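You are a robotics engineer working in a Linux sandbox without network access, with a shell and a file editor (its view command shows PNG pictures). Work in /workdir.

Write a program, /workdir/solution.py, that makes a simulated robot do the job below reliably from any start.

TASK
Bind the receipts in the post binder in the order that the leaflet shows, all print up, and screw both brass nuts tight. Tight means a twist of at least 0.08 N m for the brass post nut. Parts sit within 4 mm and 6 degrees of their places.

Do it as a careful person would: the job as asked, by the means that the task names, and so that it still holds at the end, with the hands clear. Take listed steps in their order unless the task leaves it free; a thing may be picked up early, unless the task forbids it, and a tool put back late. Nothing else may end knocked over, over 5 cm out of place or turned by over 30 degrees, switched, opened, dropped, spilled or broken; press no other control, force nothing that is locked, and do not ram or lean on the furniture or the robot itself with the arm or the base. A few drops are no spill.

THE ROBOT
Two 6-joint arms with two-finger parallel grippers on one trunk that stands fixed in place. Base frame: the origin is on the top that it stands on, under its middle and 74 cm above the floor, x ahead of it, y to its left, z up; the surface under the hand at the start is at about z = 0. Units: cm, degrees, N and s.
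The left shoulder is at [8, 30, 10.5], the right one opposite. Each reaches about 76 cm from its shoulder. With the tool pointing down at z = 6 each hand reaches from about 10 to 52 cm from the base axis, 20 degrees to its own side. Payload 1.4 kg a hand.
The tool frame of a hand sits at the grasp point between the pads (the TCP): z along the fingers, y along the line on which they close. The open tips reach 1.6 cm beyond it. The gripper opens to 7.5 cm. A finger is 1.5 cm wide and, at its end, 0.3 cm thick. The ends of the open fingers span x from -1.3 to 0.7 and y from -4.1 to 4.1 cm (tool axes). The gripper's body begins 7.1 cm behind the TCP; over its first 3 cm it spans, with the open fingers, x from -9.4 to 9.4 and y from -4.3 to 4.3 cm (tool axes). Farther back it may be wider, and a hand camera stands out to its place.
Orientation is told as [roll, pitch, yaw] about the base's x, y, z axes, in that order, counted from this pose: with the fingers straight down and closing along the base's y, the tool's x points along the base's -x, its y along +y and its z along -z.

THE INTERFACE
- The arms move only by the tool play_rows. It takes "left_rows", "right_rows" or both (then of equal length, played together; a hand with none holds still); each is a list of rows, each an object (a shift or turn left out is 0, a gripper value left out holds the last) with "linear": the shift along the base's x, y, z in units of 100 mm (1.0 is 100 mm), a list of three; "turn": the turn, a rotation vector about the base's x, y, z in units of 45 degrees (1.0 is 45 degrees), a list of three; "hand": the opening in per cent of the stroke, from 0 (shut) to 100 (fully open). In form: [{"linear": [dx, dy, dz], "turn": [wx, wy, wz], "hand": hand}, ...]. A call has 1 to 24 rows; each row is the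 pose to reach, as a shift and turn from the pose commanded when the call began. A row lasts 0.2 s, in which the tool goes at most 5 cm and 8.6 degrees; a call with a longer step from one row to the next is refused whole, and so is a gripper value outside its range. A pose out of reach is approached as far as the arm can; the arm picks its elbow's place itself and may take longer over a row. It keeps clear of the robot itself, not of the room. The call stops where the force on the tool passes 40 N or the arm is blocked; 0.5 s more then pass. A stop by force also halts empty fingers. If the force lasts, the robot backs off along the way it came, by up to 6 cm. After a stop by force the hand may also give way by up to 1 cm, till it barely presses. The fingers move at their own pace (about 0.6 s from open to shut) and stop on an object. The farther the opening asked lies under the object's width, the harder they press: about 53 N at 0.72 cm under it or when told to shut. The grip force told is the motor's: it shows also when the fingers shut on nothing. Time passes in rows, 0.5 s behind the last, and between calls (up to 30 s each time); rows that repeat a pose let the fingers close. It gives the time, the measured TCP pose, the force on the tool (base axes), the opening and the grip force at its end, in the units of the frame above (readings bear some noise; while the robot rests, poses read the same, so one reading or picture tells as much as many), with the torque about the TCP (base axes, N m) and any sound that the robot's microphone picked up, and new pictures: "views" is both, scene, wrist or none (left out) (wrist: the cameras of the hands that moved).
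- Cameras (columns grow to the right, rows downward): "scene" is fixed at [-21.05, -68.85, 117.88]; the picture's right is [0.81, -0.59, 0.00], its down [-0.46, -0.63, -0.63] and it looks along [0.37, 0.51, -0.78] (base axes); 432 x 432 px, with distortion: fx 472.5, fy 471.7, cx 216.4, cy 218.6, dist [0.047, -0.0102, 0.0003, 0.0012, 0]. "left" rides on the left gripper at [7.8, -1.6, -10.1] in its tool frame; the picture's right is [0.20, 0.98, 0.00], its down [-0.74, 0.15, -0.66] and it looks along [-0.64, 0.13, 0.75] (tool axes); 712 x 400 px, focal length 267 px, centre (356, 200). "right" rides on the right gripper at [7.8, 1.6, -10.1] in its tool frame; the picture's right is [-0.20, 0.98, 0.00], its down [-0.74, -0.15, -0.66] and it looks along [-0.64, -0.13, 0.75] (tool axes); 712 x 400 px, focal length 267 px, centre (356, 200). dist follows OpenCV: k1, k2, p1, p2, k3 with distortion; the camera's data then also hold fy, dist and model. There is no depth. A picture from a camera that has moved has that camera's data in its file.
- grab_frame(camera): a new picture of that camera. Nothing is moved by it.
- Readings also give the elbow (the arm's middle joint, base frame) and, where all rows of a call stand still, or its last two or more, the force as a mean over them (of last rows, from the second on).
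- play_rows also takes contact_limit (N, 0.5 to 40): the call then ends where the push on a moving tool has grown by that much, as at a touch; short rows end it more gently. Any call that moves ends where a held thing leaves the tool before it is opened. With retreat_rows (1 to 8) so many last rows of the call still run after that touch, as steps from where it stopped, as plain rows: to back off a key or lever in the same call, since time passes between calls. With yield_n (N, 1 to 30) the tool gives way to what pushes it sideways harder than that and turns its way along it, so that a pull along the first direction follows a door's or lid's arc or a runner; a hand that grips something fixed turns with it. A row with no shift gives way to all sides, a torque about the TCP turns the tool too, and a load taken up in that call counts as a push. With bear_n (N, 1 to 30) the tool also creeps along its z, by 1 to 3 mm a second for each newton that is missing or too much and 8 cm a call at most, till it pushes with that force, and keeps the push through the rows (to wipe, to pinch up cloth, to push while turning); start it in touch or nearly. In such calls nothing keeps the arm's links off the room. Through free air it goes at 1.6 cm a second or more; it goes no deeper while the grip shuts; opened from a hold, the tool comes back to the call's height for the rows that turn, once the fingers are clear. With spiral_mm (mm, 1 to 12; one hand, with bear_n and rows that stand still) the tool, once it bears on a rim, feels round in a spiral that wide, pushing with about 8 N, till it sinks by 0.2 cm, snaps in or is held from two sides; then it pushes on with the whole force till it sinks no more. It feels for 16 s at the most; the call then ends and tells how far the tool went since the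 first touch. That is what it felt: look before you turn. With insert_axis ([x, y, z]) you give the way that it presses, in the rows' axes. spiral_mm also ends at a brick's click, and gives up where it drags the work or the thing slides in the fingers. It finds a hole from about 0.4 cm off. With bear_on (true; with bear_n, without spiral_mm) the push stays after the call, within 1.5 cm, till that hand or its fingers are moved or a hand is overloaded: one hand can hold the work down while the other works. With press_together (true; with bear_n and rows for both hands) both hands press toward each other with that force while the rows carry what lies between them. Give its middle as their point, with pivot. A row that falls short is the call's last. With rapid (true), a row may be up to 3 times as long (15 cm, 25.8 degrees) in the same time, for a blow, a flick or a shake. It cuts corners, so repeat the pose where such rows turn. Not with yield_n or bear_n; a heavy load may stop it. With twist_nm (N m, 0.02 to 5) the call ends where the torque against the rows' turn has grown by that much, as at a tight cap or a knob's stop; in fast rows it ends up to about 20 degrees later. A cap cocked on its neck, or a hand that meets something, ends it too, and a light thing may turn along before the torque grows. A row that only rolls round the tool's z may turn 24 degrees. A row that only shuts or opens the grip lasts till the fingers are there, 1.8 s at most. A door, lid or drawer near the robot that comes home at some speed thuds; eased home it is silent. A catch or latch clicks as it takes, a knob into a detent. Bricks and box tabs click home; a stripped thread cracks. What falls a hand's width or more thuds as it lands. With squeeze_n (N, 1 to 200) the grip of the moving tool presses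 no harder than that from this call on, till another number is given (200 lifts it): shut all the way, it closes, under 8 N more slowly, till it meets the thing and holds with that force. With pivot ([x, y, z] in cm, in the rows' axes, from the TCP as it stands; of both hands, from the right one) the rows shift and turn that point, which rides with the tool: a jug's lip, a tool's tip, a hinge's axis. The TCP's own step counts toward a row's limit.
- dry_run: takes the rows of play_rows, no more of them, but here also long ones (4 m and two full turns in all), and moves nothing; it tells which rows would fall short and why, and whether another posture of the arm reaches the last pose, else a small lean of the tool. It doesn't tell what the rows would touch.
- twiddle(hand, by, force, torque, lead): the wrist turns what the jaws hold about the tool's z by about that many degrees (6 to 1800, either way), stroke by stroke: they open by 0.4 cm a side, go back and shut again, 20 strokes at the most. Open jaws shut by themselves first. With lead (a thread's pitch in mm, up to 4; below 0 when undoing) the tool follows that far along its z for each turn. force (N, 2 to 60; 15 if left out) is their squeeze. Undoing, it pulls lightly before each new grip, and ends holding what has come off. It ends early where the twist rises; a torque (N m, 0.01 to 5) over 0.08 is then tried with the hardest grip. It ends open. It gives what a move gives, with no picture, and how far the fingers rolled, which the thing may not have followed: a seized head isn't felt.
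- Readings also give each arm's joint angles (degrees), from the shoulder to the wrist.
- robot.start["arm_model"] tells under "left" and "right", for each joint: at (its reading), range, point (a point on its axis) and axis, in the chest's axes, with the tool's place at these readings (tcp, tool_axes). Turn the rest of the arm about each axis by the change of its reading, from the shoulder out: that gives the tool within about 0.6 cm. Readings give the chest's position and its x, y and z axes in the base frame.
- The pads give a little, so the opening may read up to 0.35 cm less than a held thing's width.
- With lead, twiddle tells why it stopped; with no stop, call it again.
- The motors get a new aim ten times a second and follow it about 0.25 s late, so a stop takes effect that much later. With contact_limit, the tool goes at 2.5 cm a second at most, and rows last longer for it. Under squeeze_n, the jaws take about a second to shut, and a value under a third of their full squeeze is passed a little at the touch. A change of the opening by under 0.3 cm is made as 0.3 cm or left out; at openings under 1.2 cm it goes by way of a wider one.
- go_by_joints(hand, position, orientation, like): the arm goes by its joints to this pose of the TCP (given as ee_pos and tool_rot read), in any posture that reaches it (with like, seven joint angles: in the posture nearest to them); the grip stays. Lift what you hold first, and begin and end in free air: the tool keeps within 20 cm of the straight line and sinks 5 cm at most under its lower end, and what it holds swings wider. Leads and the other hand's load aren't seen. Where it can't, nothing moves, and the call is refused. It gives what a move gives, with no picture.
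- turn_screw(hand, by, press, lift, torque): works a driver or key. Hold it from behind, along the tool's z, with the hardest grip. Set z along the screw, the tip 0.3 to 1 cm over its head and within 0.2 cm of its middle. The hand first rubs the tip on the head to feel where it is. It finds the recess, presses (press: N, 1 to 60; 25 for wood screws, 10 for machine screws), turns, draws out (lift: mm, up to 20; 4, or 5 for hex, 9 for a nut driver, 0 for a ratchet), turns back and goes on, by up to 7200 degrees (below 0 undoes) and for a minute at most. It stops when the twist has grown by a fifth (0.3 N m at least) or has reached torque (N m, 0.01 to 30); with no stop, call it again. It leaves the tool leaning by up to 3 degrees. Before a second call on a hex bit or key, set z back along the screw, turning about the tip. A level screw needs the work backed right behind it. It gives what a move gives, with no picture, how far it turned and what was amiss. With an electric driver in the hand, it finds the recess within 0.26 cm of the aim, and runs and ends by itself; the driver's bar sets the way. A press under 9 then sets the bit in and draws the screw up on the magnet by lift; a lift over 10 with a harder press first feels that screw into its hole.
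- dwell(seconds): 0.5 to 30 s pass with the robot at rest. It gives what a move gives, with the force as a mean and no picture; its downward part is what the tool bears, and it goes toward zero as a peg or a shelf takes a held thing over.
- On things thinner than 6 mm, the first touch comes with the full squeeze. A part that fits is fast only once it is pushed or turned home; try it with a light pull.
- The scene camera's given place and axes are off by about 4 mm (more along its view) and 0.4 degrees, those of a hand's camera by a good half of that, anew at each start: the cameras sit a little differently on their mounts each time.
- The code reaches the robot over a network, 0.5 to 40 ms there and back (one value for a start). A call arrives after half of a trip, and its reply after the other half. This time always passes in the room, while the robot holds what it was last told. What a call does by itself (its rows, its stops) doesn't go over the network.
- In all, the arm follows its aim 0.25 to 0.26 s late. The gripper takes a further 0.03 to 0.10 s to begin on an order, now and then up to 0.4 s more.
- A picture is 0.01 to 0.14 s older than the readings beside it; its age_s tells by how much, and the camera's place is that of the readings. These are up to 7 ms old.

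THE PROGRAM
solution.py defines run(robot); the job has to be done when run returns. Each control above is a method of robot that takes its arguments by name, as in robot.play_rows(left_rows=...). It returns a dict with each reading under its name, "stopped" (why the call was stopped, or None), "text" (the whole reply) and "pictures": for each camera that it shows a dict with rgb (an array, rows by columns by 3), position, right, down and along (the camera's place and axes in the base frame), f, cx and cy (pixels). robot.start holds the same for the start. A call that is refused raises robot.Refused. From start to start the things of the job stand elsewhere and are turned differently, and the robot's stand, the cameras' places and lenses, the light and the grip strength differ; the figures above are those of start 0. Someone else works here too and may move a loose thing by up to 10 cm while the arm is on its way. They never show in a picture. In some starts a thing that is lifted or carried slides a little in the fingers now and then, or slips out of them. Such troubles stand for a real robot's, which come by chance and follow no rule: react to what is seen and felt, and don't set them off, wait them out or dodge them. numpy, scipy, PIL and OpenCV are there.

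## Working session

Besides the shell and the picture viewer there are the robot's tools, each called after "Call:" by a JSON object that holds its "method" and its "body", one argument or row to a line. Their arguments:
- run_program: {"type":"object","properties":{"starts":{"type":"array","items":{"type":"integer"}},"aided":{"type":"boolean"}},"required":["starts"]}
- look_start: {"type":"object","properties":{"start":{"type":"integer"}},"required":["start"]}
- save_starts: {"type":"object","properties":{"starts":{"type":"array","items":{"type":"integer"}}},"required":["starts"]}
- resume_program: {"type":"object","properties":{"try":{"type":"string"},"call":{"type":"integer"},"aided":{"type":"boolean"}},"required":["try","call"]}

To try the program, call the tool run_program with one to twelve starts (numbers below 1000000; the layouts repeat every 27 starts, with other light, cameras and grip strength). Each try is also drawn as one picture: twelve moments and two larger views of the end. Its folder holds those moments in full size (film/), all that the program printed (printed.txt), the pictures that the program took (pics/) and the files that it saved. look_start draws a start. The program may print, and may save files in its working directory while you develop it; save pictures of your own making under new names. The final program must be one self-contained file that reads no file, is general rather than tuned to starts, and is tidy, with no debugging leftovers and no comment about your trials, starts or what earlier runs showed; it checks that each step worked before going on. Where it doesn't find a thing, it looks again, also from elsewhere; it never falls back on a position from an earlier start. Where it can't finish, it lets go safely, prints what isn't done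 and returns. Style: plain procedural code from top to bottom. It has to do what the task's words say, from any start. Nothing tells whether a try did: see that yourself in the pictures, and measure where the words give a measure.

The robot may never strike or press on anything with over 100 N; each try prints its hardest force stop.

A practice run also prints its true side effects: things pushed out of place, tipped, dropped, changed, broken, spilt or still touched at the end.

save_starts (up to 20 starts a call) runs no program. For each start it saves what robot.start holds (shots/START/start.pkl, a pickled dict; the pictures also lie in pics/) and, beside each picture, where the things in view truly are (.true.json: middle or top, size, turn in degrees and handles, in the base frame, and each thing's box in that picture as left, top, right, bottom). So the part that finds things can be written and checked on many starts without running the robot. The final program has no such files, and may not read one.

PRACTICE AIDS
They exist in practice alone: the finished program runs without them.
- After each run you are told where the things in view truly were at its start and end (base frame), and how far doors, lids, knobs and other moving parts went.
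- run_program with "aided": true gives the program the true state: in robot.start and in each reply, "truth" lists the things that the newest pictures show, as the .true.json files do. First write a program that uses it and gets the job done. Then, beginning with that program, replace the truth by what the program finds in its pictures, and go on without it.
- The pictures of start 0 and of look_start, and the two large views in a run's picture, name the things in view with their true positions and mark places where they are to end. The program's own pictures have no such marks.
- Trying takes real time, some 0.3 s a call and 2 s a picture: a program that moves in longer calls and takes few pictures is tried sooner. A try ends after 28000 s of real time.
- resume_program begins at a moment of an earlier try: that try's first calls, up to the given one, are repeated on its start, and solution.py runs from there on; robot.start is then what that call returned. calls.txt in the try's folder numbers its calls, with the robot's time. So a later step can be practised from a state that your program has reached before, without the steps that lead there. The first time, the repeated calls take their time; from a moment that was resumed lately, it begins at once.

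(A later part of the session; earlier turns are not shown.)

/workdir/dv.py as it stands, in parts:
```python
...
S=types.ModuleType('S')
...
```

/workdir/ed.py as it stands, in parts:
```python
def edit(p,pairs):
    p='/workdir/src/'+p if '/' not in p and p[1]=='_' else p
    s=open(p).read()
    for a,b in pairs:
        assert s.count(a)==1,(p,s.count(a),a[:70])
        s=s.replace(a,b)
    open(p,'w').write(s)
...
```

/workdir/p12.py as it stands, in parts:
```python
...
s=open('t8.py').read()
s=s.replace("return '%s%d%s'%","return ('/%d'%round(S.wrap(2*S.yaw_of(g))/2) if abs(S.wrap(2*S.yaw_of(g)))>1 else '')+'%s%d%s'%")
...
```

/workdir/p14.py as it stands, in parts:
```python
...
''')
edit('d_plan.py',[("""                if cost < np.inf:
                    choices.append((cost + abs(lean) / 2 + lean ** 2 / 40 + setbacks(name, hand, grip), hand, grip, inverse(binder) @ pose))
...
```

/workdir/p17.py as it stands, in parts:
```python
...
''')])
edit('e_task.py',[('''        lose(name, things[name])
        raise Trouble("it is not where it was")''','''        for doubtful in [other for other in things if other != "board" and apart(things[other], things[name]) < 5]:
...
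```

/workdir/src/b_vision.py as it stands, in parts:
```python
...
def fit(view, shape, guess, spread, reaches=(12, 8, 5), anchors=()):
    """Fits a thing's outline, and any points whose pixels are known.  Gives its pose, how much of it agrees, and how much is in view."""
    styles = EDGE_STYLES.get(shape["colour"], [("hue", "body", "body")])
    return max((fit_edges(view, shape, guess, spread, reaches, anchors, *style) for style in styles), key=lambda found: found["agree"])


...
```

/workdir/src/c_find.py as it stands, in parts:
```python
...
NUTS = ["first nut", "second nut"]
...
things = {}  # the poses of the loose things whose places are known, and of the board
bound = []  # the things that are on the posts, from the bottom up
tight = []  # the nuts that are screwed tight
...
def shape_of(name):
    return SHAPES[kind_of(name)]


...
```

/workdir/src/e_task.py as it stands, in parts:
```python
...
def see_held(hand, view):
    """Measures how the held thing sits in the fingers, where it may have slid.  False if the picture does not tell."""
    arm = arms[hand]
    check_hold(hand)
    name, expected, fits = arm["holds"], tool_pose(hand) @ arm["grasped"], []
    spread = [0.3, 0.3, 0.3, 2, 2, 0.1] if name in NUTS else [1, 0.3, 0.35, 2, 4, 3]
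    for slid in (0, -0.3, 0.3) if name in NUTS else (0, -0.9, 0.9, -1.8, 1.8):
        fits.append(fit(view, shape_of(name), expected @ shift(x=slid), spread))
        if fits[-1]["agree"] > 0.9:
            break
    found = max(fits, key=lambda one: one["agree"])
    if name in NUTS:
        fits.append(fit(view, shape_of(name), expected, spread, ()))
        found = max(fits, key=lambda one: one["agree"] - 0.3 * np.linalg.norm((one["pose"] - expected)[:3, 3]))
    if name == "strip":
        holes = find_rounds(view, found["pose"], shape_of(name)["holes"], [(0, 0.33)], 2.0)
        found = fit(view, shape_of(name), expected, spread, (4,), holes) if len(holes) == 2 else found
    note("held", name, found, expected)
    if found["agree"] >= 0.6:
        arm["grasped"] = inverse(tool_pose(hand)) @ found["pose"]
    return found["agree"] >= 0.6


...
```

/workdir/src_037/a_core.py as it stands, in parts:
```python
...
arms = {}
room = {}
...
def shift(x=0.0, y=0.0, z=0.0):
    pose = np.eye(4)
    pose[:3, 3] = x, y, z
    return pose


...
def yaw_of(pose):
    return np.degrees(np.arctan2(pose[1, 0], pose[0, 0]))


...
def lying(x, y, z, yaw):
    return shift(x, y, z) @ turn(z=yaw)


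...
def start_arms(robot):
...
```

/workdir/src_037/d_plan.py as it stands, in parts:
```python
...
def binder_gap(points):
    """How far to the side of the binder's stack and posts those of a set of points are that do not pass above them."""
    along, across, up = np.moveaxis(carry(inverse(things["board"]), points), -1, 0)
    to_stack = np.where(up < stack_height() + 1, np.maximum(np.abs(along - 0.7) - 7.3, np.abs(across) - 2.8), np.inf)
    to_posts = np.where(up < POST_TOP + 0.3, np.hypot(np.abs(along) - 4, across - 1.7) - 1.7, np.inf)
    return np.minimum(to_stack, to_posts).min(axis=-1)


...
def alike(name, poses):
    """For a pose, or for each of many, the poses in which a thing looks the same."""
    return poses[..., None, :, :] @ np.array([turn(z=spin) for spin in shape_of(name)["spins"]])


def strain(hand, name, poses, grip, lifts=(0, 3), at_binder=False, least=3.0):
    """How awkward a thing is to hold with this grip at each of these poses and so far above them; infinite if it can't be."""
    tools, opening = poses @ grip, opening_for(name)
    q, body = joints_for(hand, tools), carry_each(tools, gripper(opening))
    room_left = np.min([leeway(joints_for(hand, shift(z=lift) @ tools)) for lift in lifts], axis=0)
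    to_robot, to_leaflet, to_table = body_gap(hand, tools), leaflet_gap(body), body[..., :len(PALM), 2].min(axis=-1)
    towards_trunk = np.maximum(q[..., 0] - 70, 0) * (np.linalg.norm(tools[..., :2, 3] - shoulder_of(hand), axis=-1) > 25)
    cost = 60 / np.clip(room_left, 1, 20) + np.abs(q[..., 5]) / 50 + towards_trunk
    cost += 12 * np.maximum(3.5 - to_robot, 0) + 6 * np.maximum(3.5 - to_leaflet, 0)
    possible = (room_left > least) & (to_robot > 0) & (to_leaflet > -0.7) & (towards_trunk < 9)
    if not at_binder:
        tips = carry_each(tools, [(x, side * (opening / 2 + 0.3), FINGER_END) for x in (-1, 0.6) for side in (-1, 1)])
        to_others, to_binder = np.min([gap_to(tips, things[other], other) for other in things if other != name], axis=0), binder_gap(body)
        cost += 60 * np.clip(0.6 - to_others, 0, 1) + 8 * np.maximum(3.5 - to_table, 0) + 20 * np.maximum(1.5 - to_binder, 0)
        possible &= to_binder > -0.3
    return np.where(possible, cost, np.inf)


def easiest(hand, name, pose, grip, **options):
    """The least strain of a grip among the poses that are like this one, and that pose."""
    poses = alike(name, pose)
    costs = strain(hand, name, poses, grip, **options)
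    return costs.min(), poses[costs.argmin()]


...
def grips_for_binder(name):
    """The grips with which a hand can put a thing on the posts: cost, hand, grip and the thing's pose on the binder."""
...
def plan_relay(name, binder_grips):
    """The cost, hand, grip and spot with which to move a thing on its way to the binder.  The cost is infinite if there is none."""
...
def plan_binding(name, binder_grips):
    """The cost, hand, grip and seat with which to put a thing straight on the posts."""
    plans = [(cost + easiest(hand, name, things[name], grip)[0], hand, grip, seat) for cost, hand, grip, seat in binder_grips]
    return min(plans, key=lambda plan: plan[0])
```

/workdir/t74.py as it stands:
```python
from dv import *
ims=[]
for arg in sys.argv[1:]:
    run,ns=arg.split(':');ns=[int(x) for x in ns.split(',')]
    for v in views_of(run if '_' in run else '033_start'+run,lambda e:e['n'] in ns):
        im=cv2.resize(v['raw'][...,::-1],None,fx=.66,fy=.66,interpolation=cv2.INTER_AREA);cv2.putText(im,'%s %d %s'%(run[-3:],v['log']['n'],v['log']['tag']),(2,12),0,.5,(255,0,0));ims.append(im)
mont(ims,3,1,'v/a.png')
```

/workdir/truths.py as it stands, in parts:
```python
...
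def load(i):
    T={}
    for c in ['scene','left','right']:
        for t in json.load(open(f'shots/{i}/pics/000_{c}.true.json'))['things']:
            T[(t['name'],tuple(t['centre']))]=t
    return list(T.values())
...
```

```bash
cd /workdir && cat > p18.py <<'E'
from ed import *
edit('e_task.py',[('''    found = max(fits, key=lambda one: one["agree"])
    if name in NUTS:
        fits.append(fit(view, shape_of(name), expected, spread, ()))
        found = max(fits, key=lambda one: one["agree"] - 0.3 * np.linalg.norm((one["pose"] - expected)[:3, 3]))
''','''    fits.append(fit(view, shape_of(name), expected, spread, ()))
    found = max(fits, key=lambda one: one["agree"] - 0.3 * (name in NUTS) * np.linalg.norm((one["pose"] - expected)[:3, 3]))
''')])
E
python3 p18.py; sed -n 312,345p runs/037_start329/notes.txt | sed 's/  */ /g' | cut -c1-200; echo ...; sed -n 395,450p runs/037_start329/notes.txt | sed 's/  */ /g' | grep -v "stud \|^.*top " | cut -c1-200
```

```text
[437 802s] held first nut ag 0.85 seen 0.43 d [-0.05 -0.03 -0.09] [ 0.02 -0.03 -0. ] N[61.0, 2.0, 0.7] y165.0 t0 z[0.0, 1.3] N[33.9, 31.8, 11.2] y-16.0 t2 z[10.5, 11.9] 
[439 807s] dip [-0.07 0.17] exp [-0.03 -0.05] gap 0.60 sunk 0.60 F [-6.1, 0.6, 2.9] T [-0.1, -0.22, 0.06] w 1.95 g 50.5
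[442 813s] dip [ 0.06 -0.36] exp [-0.03 -0.05] gap 0.55 sunk 0.24 F [-6.1, 0.7, 6.3] T [-0.02, -0.04, 0.02] w 1.95 g 50.1
[443 814s] TROUBLE first nut it is not over the stud
[450 826s] == plan first nut left straight lean 8 along -0 [-4. 1.7 8.45] [ -0. 0. 100.] from [31.5 3.2 1.3] [ 0. 0. -40.]
[453 833s] stud [-1. 0.75] 0.45
[453 833s] stud [ 1.75 -2.25] 0.43
[453 833s] top cover ag 0.93 seen 0.57 d [-0.03 -0. -0.06] [ 1.19 -0.52 -0.04] T[32.4, 28.0] y-90.0 t0 z[6.1, 6.6] T[32.4, 27.4] y-91.0 t0 z[0.0, 8.3]
[453 833s] studs [-0.76 0.56 1.52 -2.02] [-0.06 0.03 -0.11 -1.27]
[453 833s] top strip ag 0.95 seen 1.00 d [0.01 0.02 0.09] [ 1.06 -1.54 0.58] T[34.1, 28.0] y90.0 t0 z[6.6, 7.1] T[32.4, 27.4] y-91.0 t0 z[0.0, 8.3]
[456 840s] close first nut [ 0.25 -0.08 0. ] [ 0. 0. -0.] N[61.0, 2.0, 0.7] y165.0 t0 z[0.0, 1.3] N[33.1, 3.6, 0.7] y-63.0 t0 z[0.0, 1.3]
[458 843s] gripped [-0.06 -0. -0.06] F [1.5, -0.2, 3.9] T [0.08, 0.15, -0.09] w 1.95 g 50.4
[460 845s] held first nut ag 1.00 seen 0.40 d [ 0.1 -0.01 0.22] [ 0.15 -1.58 -0. ] N[61.0, 2.0, 0.7] y165.0 t0 z[0.0, 1.3] N[33.1, 3.4, 4.8] y-63.0 t1 z[4.1, 5.4] 
[461 849s] !! play_rows stopped in row 14 (left hand): the held thing left the tool; the commanded pose is now the measured one ['heard: thud', 'stopped in row 14 (left hand): the held thing left the 
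[461 849s] TROUBLE first nut a move was stopped
[467 858s] stud [0. 0.] 0.0
[467 858s] top cover ag 0.81 seen 0.43 d [-0. -0.08 -0.11] [-0.16 -0.94 1.46] T[32.4, 28.0] y-90.0 t0 z[6.1, 6.6] T[32.4, 27.4] y-91.0 t0 z[0.0, 8.3]
[467 858s] top strip ag 0.82 seen 0.74 d [0.03 0.04 0.02] [ 0.19 -1.09 0.2 ] T[34.1, 28.0] y90.0 t0 z[6.6, 7.1] T[32.4, 27.4] y-91.0 t0 z[0.0, 8.3]
[467 858s] top first nut ag 0.43 seen 1.00 d [-0.14 0.09 8.32] [-0.17 0.05 0. ] N[61.0, 2.0, 0.7] y165.0 t0 z[0.0, 1.3] N[36.9, 23.7, 0.7] y-25.0 t0 z[0.0, 1.3] T[32.4, 27.4] y-91.0 t0 z[0.0, 8.3]
[469 862s] stud [ 0.5 -2.75] 0.45
[469 862s] top cover ag 0.96 seen 0.67 d [0.02 0.01 0.16] [ 0.81 -0.46 1.21] T[32.4, 28.0] y-90.0 t0 z[6.1, 6.6] T[32.4, 27.4] y-91.0 t0 z[0.0, 8.3]
[472 869s] stud [0. 0.] 0.0
[472 869s] top cover ag 0.83 seen 0.47 d [-0.01 0.02 -0.15] [-0.52 -0.39 0.19] T[32.4, 28.0] y-90.0 t0 z[6.1, 6.6] T[32.4, 27.4] y-91.0 t0 z[0.0, 8.3]
[472 869s] top strip ag 0.81 seen 0.77 d [0.03 0.04 0.02] [ 0.23 -1.11 0.41] T[34.1, 28.0] y90.0 t0 z[6.6, 7.1] T[32.4, 27.4] y-91.0 t0 z[0.0, 8.3]
[472 869s] top first nut ag 0.45 seen 1.00 d [0.08 0.03 7.64] [-0.08 -0.13 -0. ] N[61.0, 2.0, 0.7] y165.0 t0 z[0.0, 1.3] N[36.9, 23.7, 0.7] y-25.0 t0 z[0.0, 1.3] T[32.4, 27.4] y-91.0 t0 z[0.0, 8.3]
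[474 873s] stud [ 0.5 -2.75] 0.51
[474 873s] top cover ag 0.95 seen 0.67 d [-0.09 0.03 0.15] [ 0.75 -0.54 1.06] T[32.4, 28.0] y-90.0 t0 z[6.1, 6.6] T[32.4, 27.4] y-91.0 t0 z[0.0, 8.3]
[477 880s] stud [0. 0.] 0.0
[477 880s] top cover ag 0.83 seen 0.44 d [0.05 0.01 0.01] [ 0.02 -1.07 0.55] T[32.4, 28.0] y-90.0 t0 z[6.1, 6.6] T[32.4, 27.4] y-91.0 t0 z[0.0, 8.3]
[477 880s] top strip ag 0.83 seen 0.77 d [ 0.03 0.02 -0.03] [-0.1 -0.94 0.08] T[34.1, 28.0] y90.0 t0 z[6.6, 7.1] T[32.4, 27.4] y-91.0 t0 z[0.0, 8.3]
[477 880s] top first nut ag 0.40 seen 1.00 d [0.08 0.07 8.8 ] [-0.1 0.21 -0. ] N[61.0, 2.0, 0.7] y165.0 t0 z[0.0, 1.3] N[36.9, 23.7, 0.7] y-25.0 t0 z[0.0, 1.3] T[32.4, 27.4] y-91.0 t0 z[0.0, 8.3]
[479 884s] stud [ 0.25 -2.75] 0.44
[479 884s] top cover ag 0.95 seen 0.67 d [-0.35 -0. 0.12] [ 0.58 -0.36 0.98] T[32.4, 28.0] y-90.0 t0 z[6.1, 6.6] T[32.4, 27.4] y-91.0 t0 z[0.0, 8.3]
[482 891s] stud [0. 0.] 0.0
...
[628 1302s] stroke 1 turns 6.03 z 8.68 at 2 of 40 F [1.9, 0.3, 1.3] T [0.06, -0.12, -0.22] w 2.01 g 16.8 T[32.4, 27.3] y-91.0 t0 z[0.0, 8.3]
[634 1312s] stroke 2 turns 6.09 z 8.69 at 8 of 12 F [1.0, 0.4, 0.5] T [0.02, 0.1, -0.06] w 1.95 g 24.0 T[32.4, 27.3] y-91.0 t0 z[0.0, 8.3]
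[640 1323s] stroke 3 turns 6.14 z 8.72 at 8 of 12 F [1.4, 0.2, 1.3] T [0.08, -0.09, -0.15] w 1.98 g 23.0 T[32.4, 27.3] y-91.0 t0 z[0.0, 8.3]
[646 1334s] stroke 4 turns 6.20 z 8.67 at 8 of 12 F [2.2, 0.2, 1.5] T [-0.05, -0.08, -0.2] w 1.95 g 24.3 T[32.5, 27.3] y-92.0 t0 z[0.0, 8.3]
[651 1346s] == relay second nut right straight lean 0 along -0 [26. 0.24 1.3 ] [ 0. 0. 60.] from [ 49.54 -14.69 1.3 ] [0. 0. 0.] 0
[654 1353s] close second nut None N[34.3, 31.9, 8.0] y-50.0 t0 z[7.4, 8.7] N[36.9, 23.7, 0.7] y-25.0 t0 z[0.0, 1.3]
[656 1358s] TROUBLE second nut it is not where it was
[693 1420s] == plan second nut left straight lean -5 along -0 [4. 1.7 8.45] [ -0. 0. 160.] from [35.66 23.85 1.3 ] [ 0. 0. -0.]
[697 1431s] studs [ 0.12 -0.12] [ 0.01 -0.01 -0. -0. ]
[700 1438s] close second nut None N[34.3, 31.9, 8.0] y-50.0 t0 z[7.4, 8.7] N[36.9, 23.7, 0.7] y-25.0 t0 z[0.0, 1.3]
[702 1440s] TROUBLE second nut it is not where it was
[721 1471s] == plan second nut left straight lean -10 along 0 [4. 1.7 8.45] [ 0. -0. 180.] from [35.64 23.86 1.3 ] [0. 0. 0.]
[725 1484s] studs [ 1.98 -0.13] [ 0.03 -0.11 0. -0.01]
[728 1491s] close second nut None N[34.3, 31.9, 8.0] y-50.0 t0 z[7.4, 8.7] N[36.9, 23.7, 0.7] y-25.0 t0 z[0.0, 1.3]
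[730 1493s] TROUBLE second nut it is not where it was
[749 1525s] == plan second nut left straight lean -10 along 0 [4. 1.7 8.45] [ 0. -0. 180.] from [35.66 23.82 1.3 ] [ 0. 0. -0.]
[753 1537s] studs [0.39 0.11] [-0. -0.02 0. -0. ]
[756 1545s] close second nut None N[34.3, 31.9, 8.0] y-50.0 t0 z[7.4, 8.7] N[36.9, 23.7, 0.7] y-25.0 t0 z[0.0, 1.3]
[758 1547s] TROUBLE second nut it is not where it was
[777 1579s] == plan second nut left straight lean 0 along -0 [4. 1.7 8.45] [ 0. 0. 80.] from [35.62 23.88 1.3 ] [0. 0. 0.]
[781 1589s] studs [-0.61 0.46] [0.03 0.03 0. 0. ]
[781 1589s] TROUBLE second nut another grip is needed
[784 1593s] == plan second nut left straight lean -5 along -0 [4. 1.7 8.45] [ 0. 0. 160.] from [35.62 23.88 1.3 ] [0. 0. 0.]
[787 1600s] studs [-0.01 -1.23] [ 0.07 -0.01 -0.01 -0. ]
[790 1608s] close second nut None N[34.3, 31.9, 8.0] y-50.0 t0 z[7.4, 8.7] N[36.9, 23.7, 0.7] y-25.0 t0 z[0.0, 1.3]
[792 1610s] TROUBLE second nut it is not where it was
[811 1641s] == plan second nut left straight lean -20 along 0 [4. 1.7 8.45] [ -0. -0. 180.] from [35.67 23.75 1.3 ] [0. 0. 0.]
[815 1652s] studs [-0.45 0.49] [-0.03 0.02 0. 0. ]
[818 1659s] close second nut [-0.7 -0. 0. ] [0. 0. 0.] N[34.3, 31.9, 8.0] y-50.0 t0 z[7.4, 8.7] N[36.9, 23.7, 0.7] y-25.0 t0 z[0.0, 1.3]
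[820 1663s] gripped [-0.02 -0.07 0.02] F [-3.2, 1.7, 3.1] T [-0.1, -0.05, -0.04] w 1.95 g 50.2
[822 1664s] held second nut ag 0.81 seen 0.47 d [ 0. -0.05 -0.11] [-0.15 -0.05 -0. ] N[34.3, 31.9, 8.0] y-50.0 t0 z[7.4, 8.7] N[36.8, 23.8, 4.9] y-23.0 t0 z[4.2, 5.5] 
[824 1669s] held second nut ag 0.76 seen 0.47 d [-0. 0.02 0.02] [-0.08 -0.25 -0. ] N[34.3, 31.9, 8.0] y-50.0 t0 z[7.4, 8.7] N[34.0, 23.6, 11.5] y64.0 t1 z[10.8, 12.1] 
[827 1676s] dip [-0.38 -0.06] exp [-0.03 -0.05] gap 0.61 sunk 0.33 F [-5.9, 0.8, 5.3] T [0.16, -0.01, 0.02] w 1.95 g 50.7
[832 1687s] dip [ 0.36 -0.1 ] exp [-0.03 -0.05] gap 0.50 sunk 0.35 F [-5.4, 0.8, 4.6] T [0.13, 0.01, 0.0] w 1.95 g 50.0
```

```bash
cd /workdir && cat > p19.py <<'E'
from ed import *
edit('d_plan.py',[('''        possible &= to_binder > -0.3
''','''        possible &= to_binder > -0.3
    if name in NUTS and not at_binder:
        eyes = (shift(z=4.5) @ tools @ arms[hand]["mount"])[..., :3, 3]
        cost += 30 * (binder_gap(np.linspace(poses[..., :3, 3], eyes, 16, axis=-2)) < 0)  # the binder would hide it
''')])
E
python3 p19.py; cat > t106.py <<'E'
from dv import *
S.start_arms(types.SimpleNamespace(start=pickle.load(open('/workdir/shots/0/start.pkl','rb'))))
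fs=sorted(glob.glob('runs/037_start329/state_*.pkl'),key=lambda f:int(f.split('_')[-1][:-4]));print([f.split('_')[-1][:-4] for f in fs][-12:])
a,t,b,ti,r=pickle.load(open('runs/037_start329/state_%s.pkl'%sys.argv[1],'rb'));S.arms.update(a);S.things.update(t);S.bound[:]=b;S.tight[:]=ti;S.room.update(r)
S.things['second nut']=S.lying(35.66,23.85,1.3,0);S.room['failed']=[]
t0=time.time();g=S.grips_for_binder('second nut');c,h,grip,seat=S.plan_binding('second nut',g)
c2,pose=S.easiest(h,'second nut',S.things['second nut'],grip)
print(c,h,np.degrees(np.arcsin(grip[0,2])),S.yaw_of(pose),(S.shift(z=4.5)@pose@grip@S.arms[h]['mount'])[:3,3],S.things['board'][:3,3],g[0][0])
print(S.plan_relay('second nut',g)[:2],time.time()-t0)
E
python3 t106.py 648 2>&1 | tail -4 | cut -c1-250
```

```text
['450', '464', '519', '547', '648', '659', '704', '732', '760', '784', '794', '838']
76.33840424459 left -5.0 0.0 [28.77 22.3  17.13] [31.12 27.85  0.7 ] 3.8029259989909554
(np.float64(96.74946245686002), 'left') 2.2817070484161377
```

```bash
cd /workdir && cat >> t106.py <<'E'
for c,h,grip,seat in g[:12]:
    P=S.alike('second nut',S.things['second nut']);cs=S.strain(h,'second nut',P,grip)
    eyes=(S.shift(z=4.5)@P@grip@S.arms[h]['mount'])[...,:3,3];gap=S.binder_gap(np.linspace(P[...,:3,3],eyes,16,axis=-2))
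    k=np.isfinite(cs);print(round(c),h,round(np.degrees(np.arcsin(grip[0,2]))),np.arange(0,360,20)[k],cs[k].round(),gap[k].round(1))
E
python3 t106.py 648 2>&1 | tail -12 | cut -c1-250; python3 t74.py 037_start329:700,728,756,790,818,702
```

```text
(np.float64(96.74946245686002), 'left') 1.9322073459625244
4 left 0 [] [] []
8 left -5 [  0  20 340] [ 68. 121. 116.] [-1.1 -0.5 -1.3]
9 left 8 [0] [81.] [-2.6]
12 left -10 [  0  20 340] [ 68. 120. 115.] [-1.  -0.1 -1.4]
17 left 16 [] [] []
25 left -20 [  0  20 340] [ 70.  92. 118.] [-0.1  0.4 -0.3]
69 left 24 [] [] []
85 left 32 [] [] []
98 left 38 [] [] []
108 left 42 [] [] []
112 right 42 [] [] []
```

View /workdir/v/a.png

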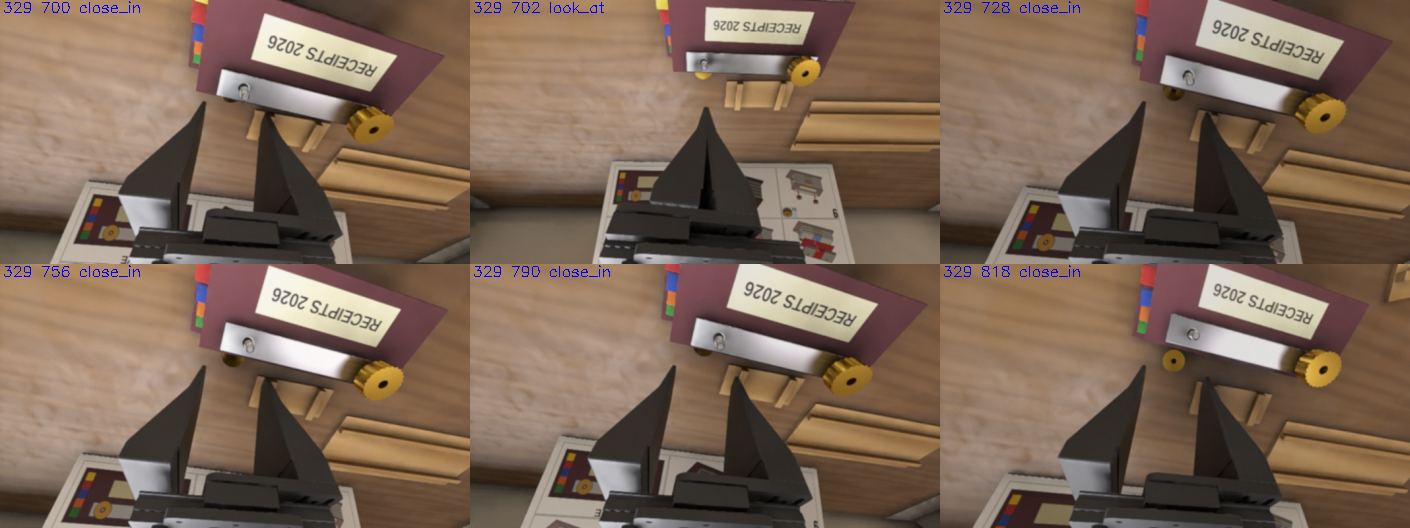

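```bash
cd /workdir && cat > p20.py <<'E'
from ed import *
edit('d_plan.py',[('''        cost += 30 * (binder_gap(np.linspace(poses[..., :3, 3], eyes, 16, axis=-2)) < 0)  # the binder would hide it
''','''        cost -= 30 * np.minimum(binder_gap(np.linspace(poses[..., :3, 3], eyes, 16, axis=-2)), 0)  # the binder would hide it
''')])
E
python3 p20.py; python3 t106.py 648 2>&1 | sed -n 2,3p | cut -c1-250; cp -r src src_038; ./mk r1.py; cat r1.py; wc -l solution.py
```

```text
67.025293710624 left -20.0 0.0 [32.13 22.3  18.5 ] [31.12 27.85  0.7 ] 3.8029259989909554
(np.float64(76.7398691466272), 'left') 1.411684513092041
_run = run
def run(robot):
    t0 = time.time()
    try: _run(Spy(robot))
    except Exception: say(traceback.format_exc()); raise
    finally:
        pickle.dump(LOG, open('log.pkl', 'wb')); say('end %.0f s' % (time.time() - t0), 'cpu %.0f' % time.process_time(), len(bound), len(tight))
2004 solution.py
```

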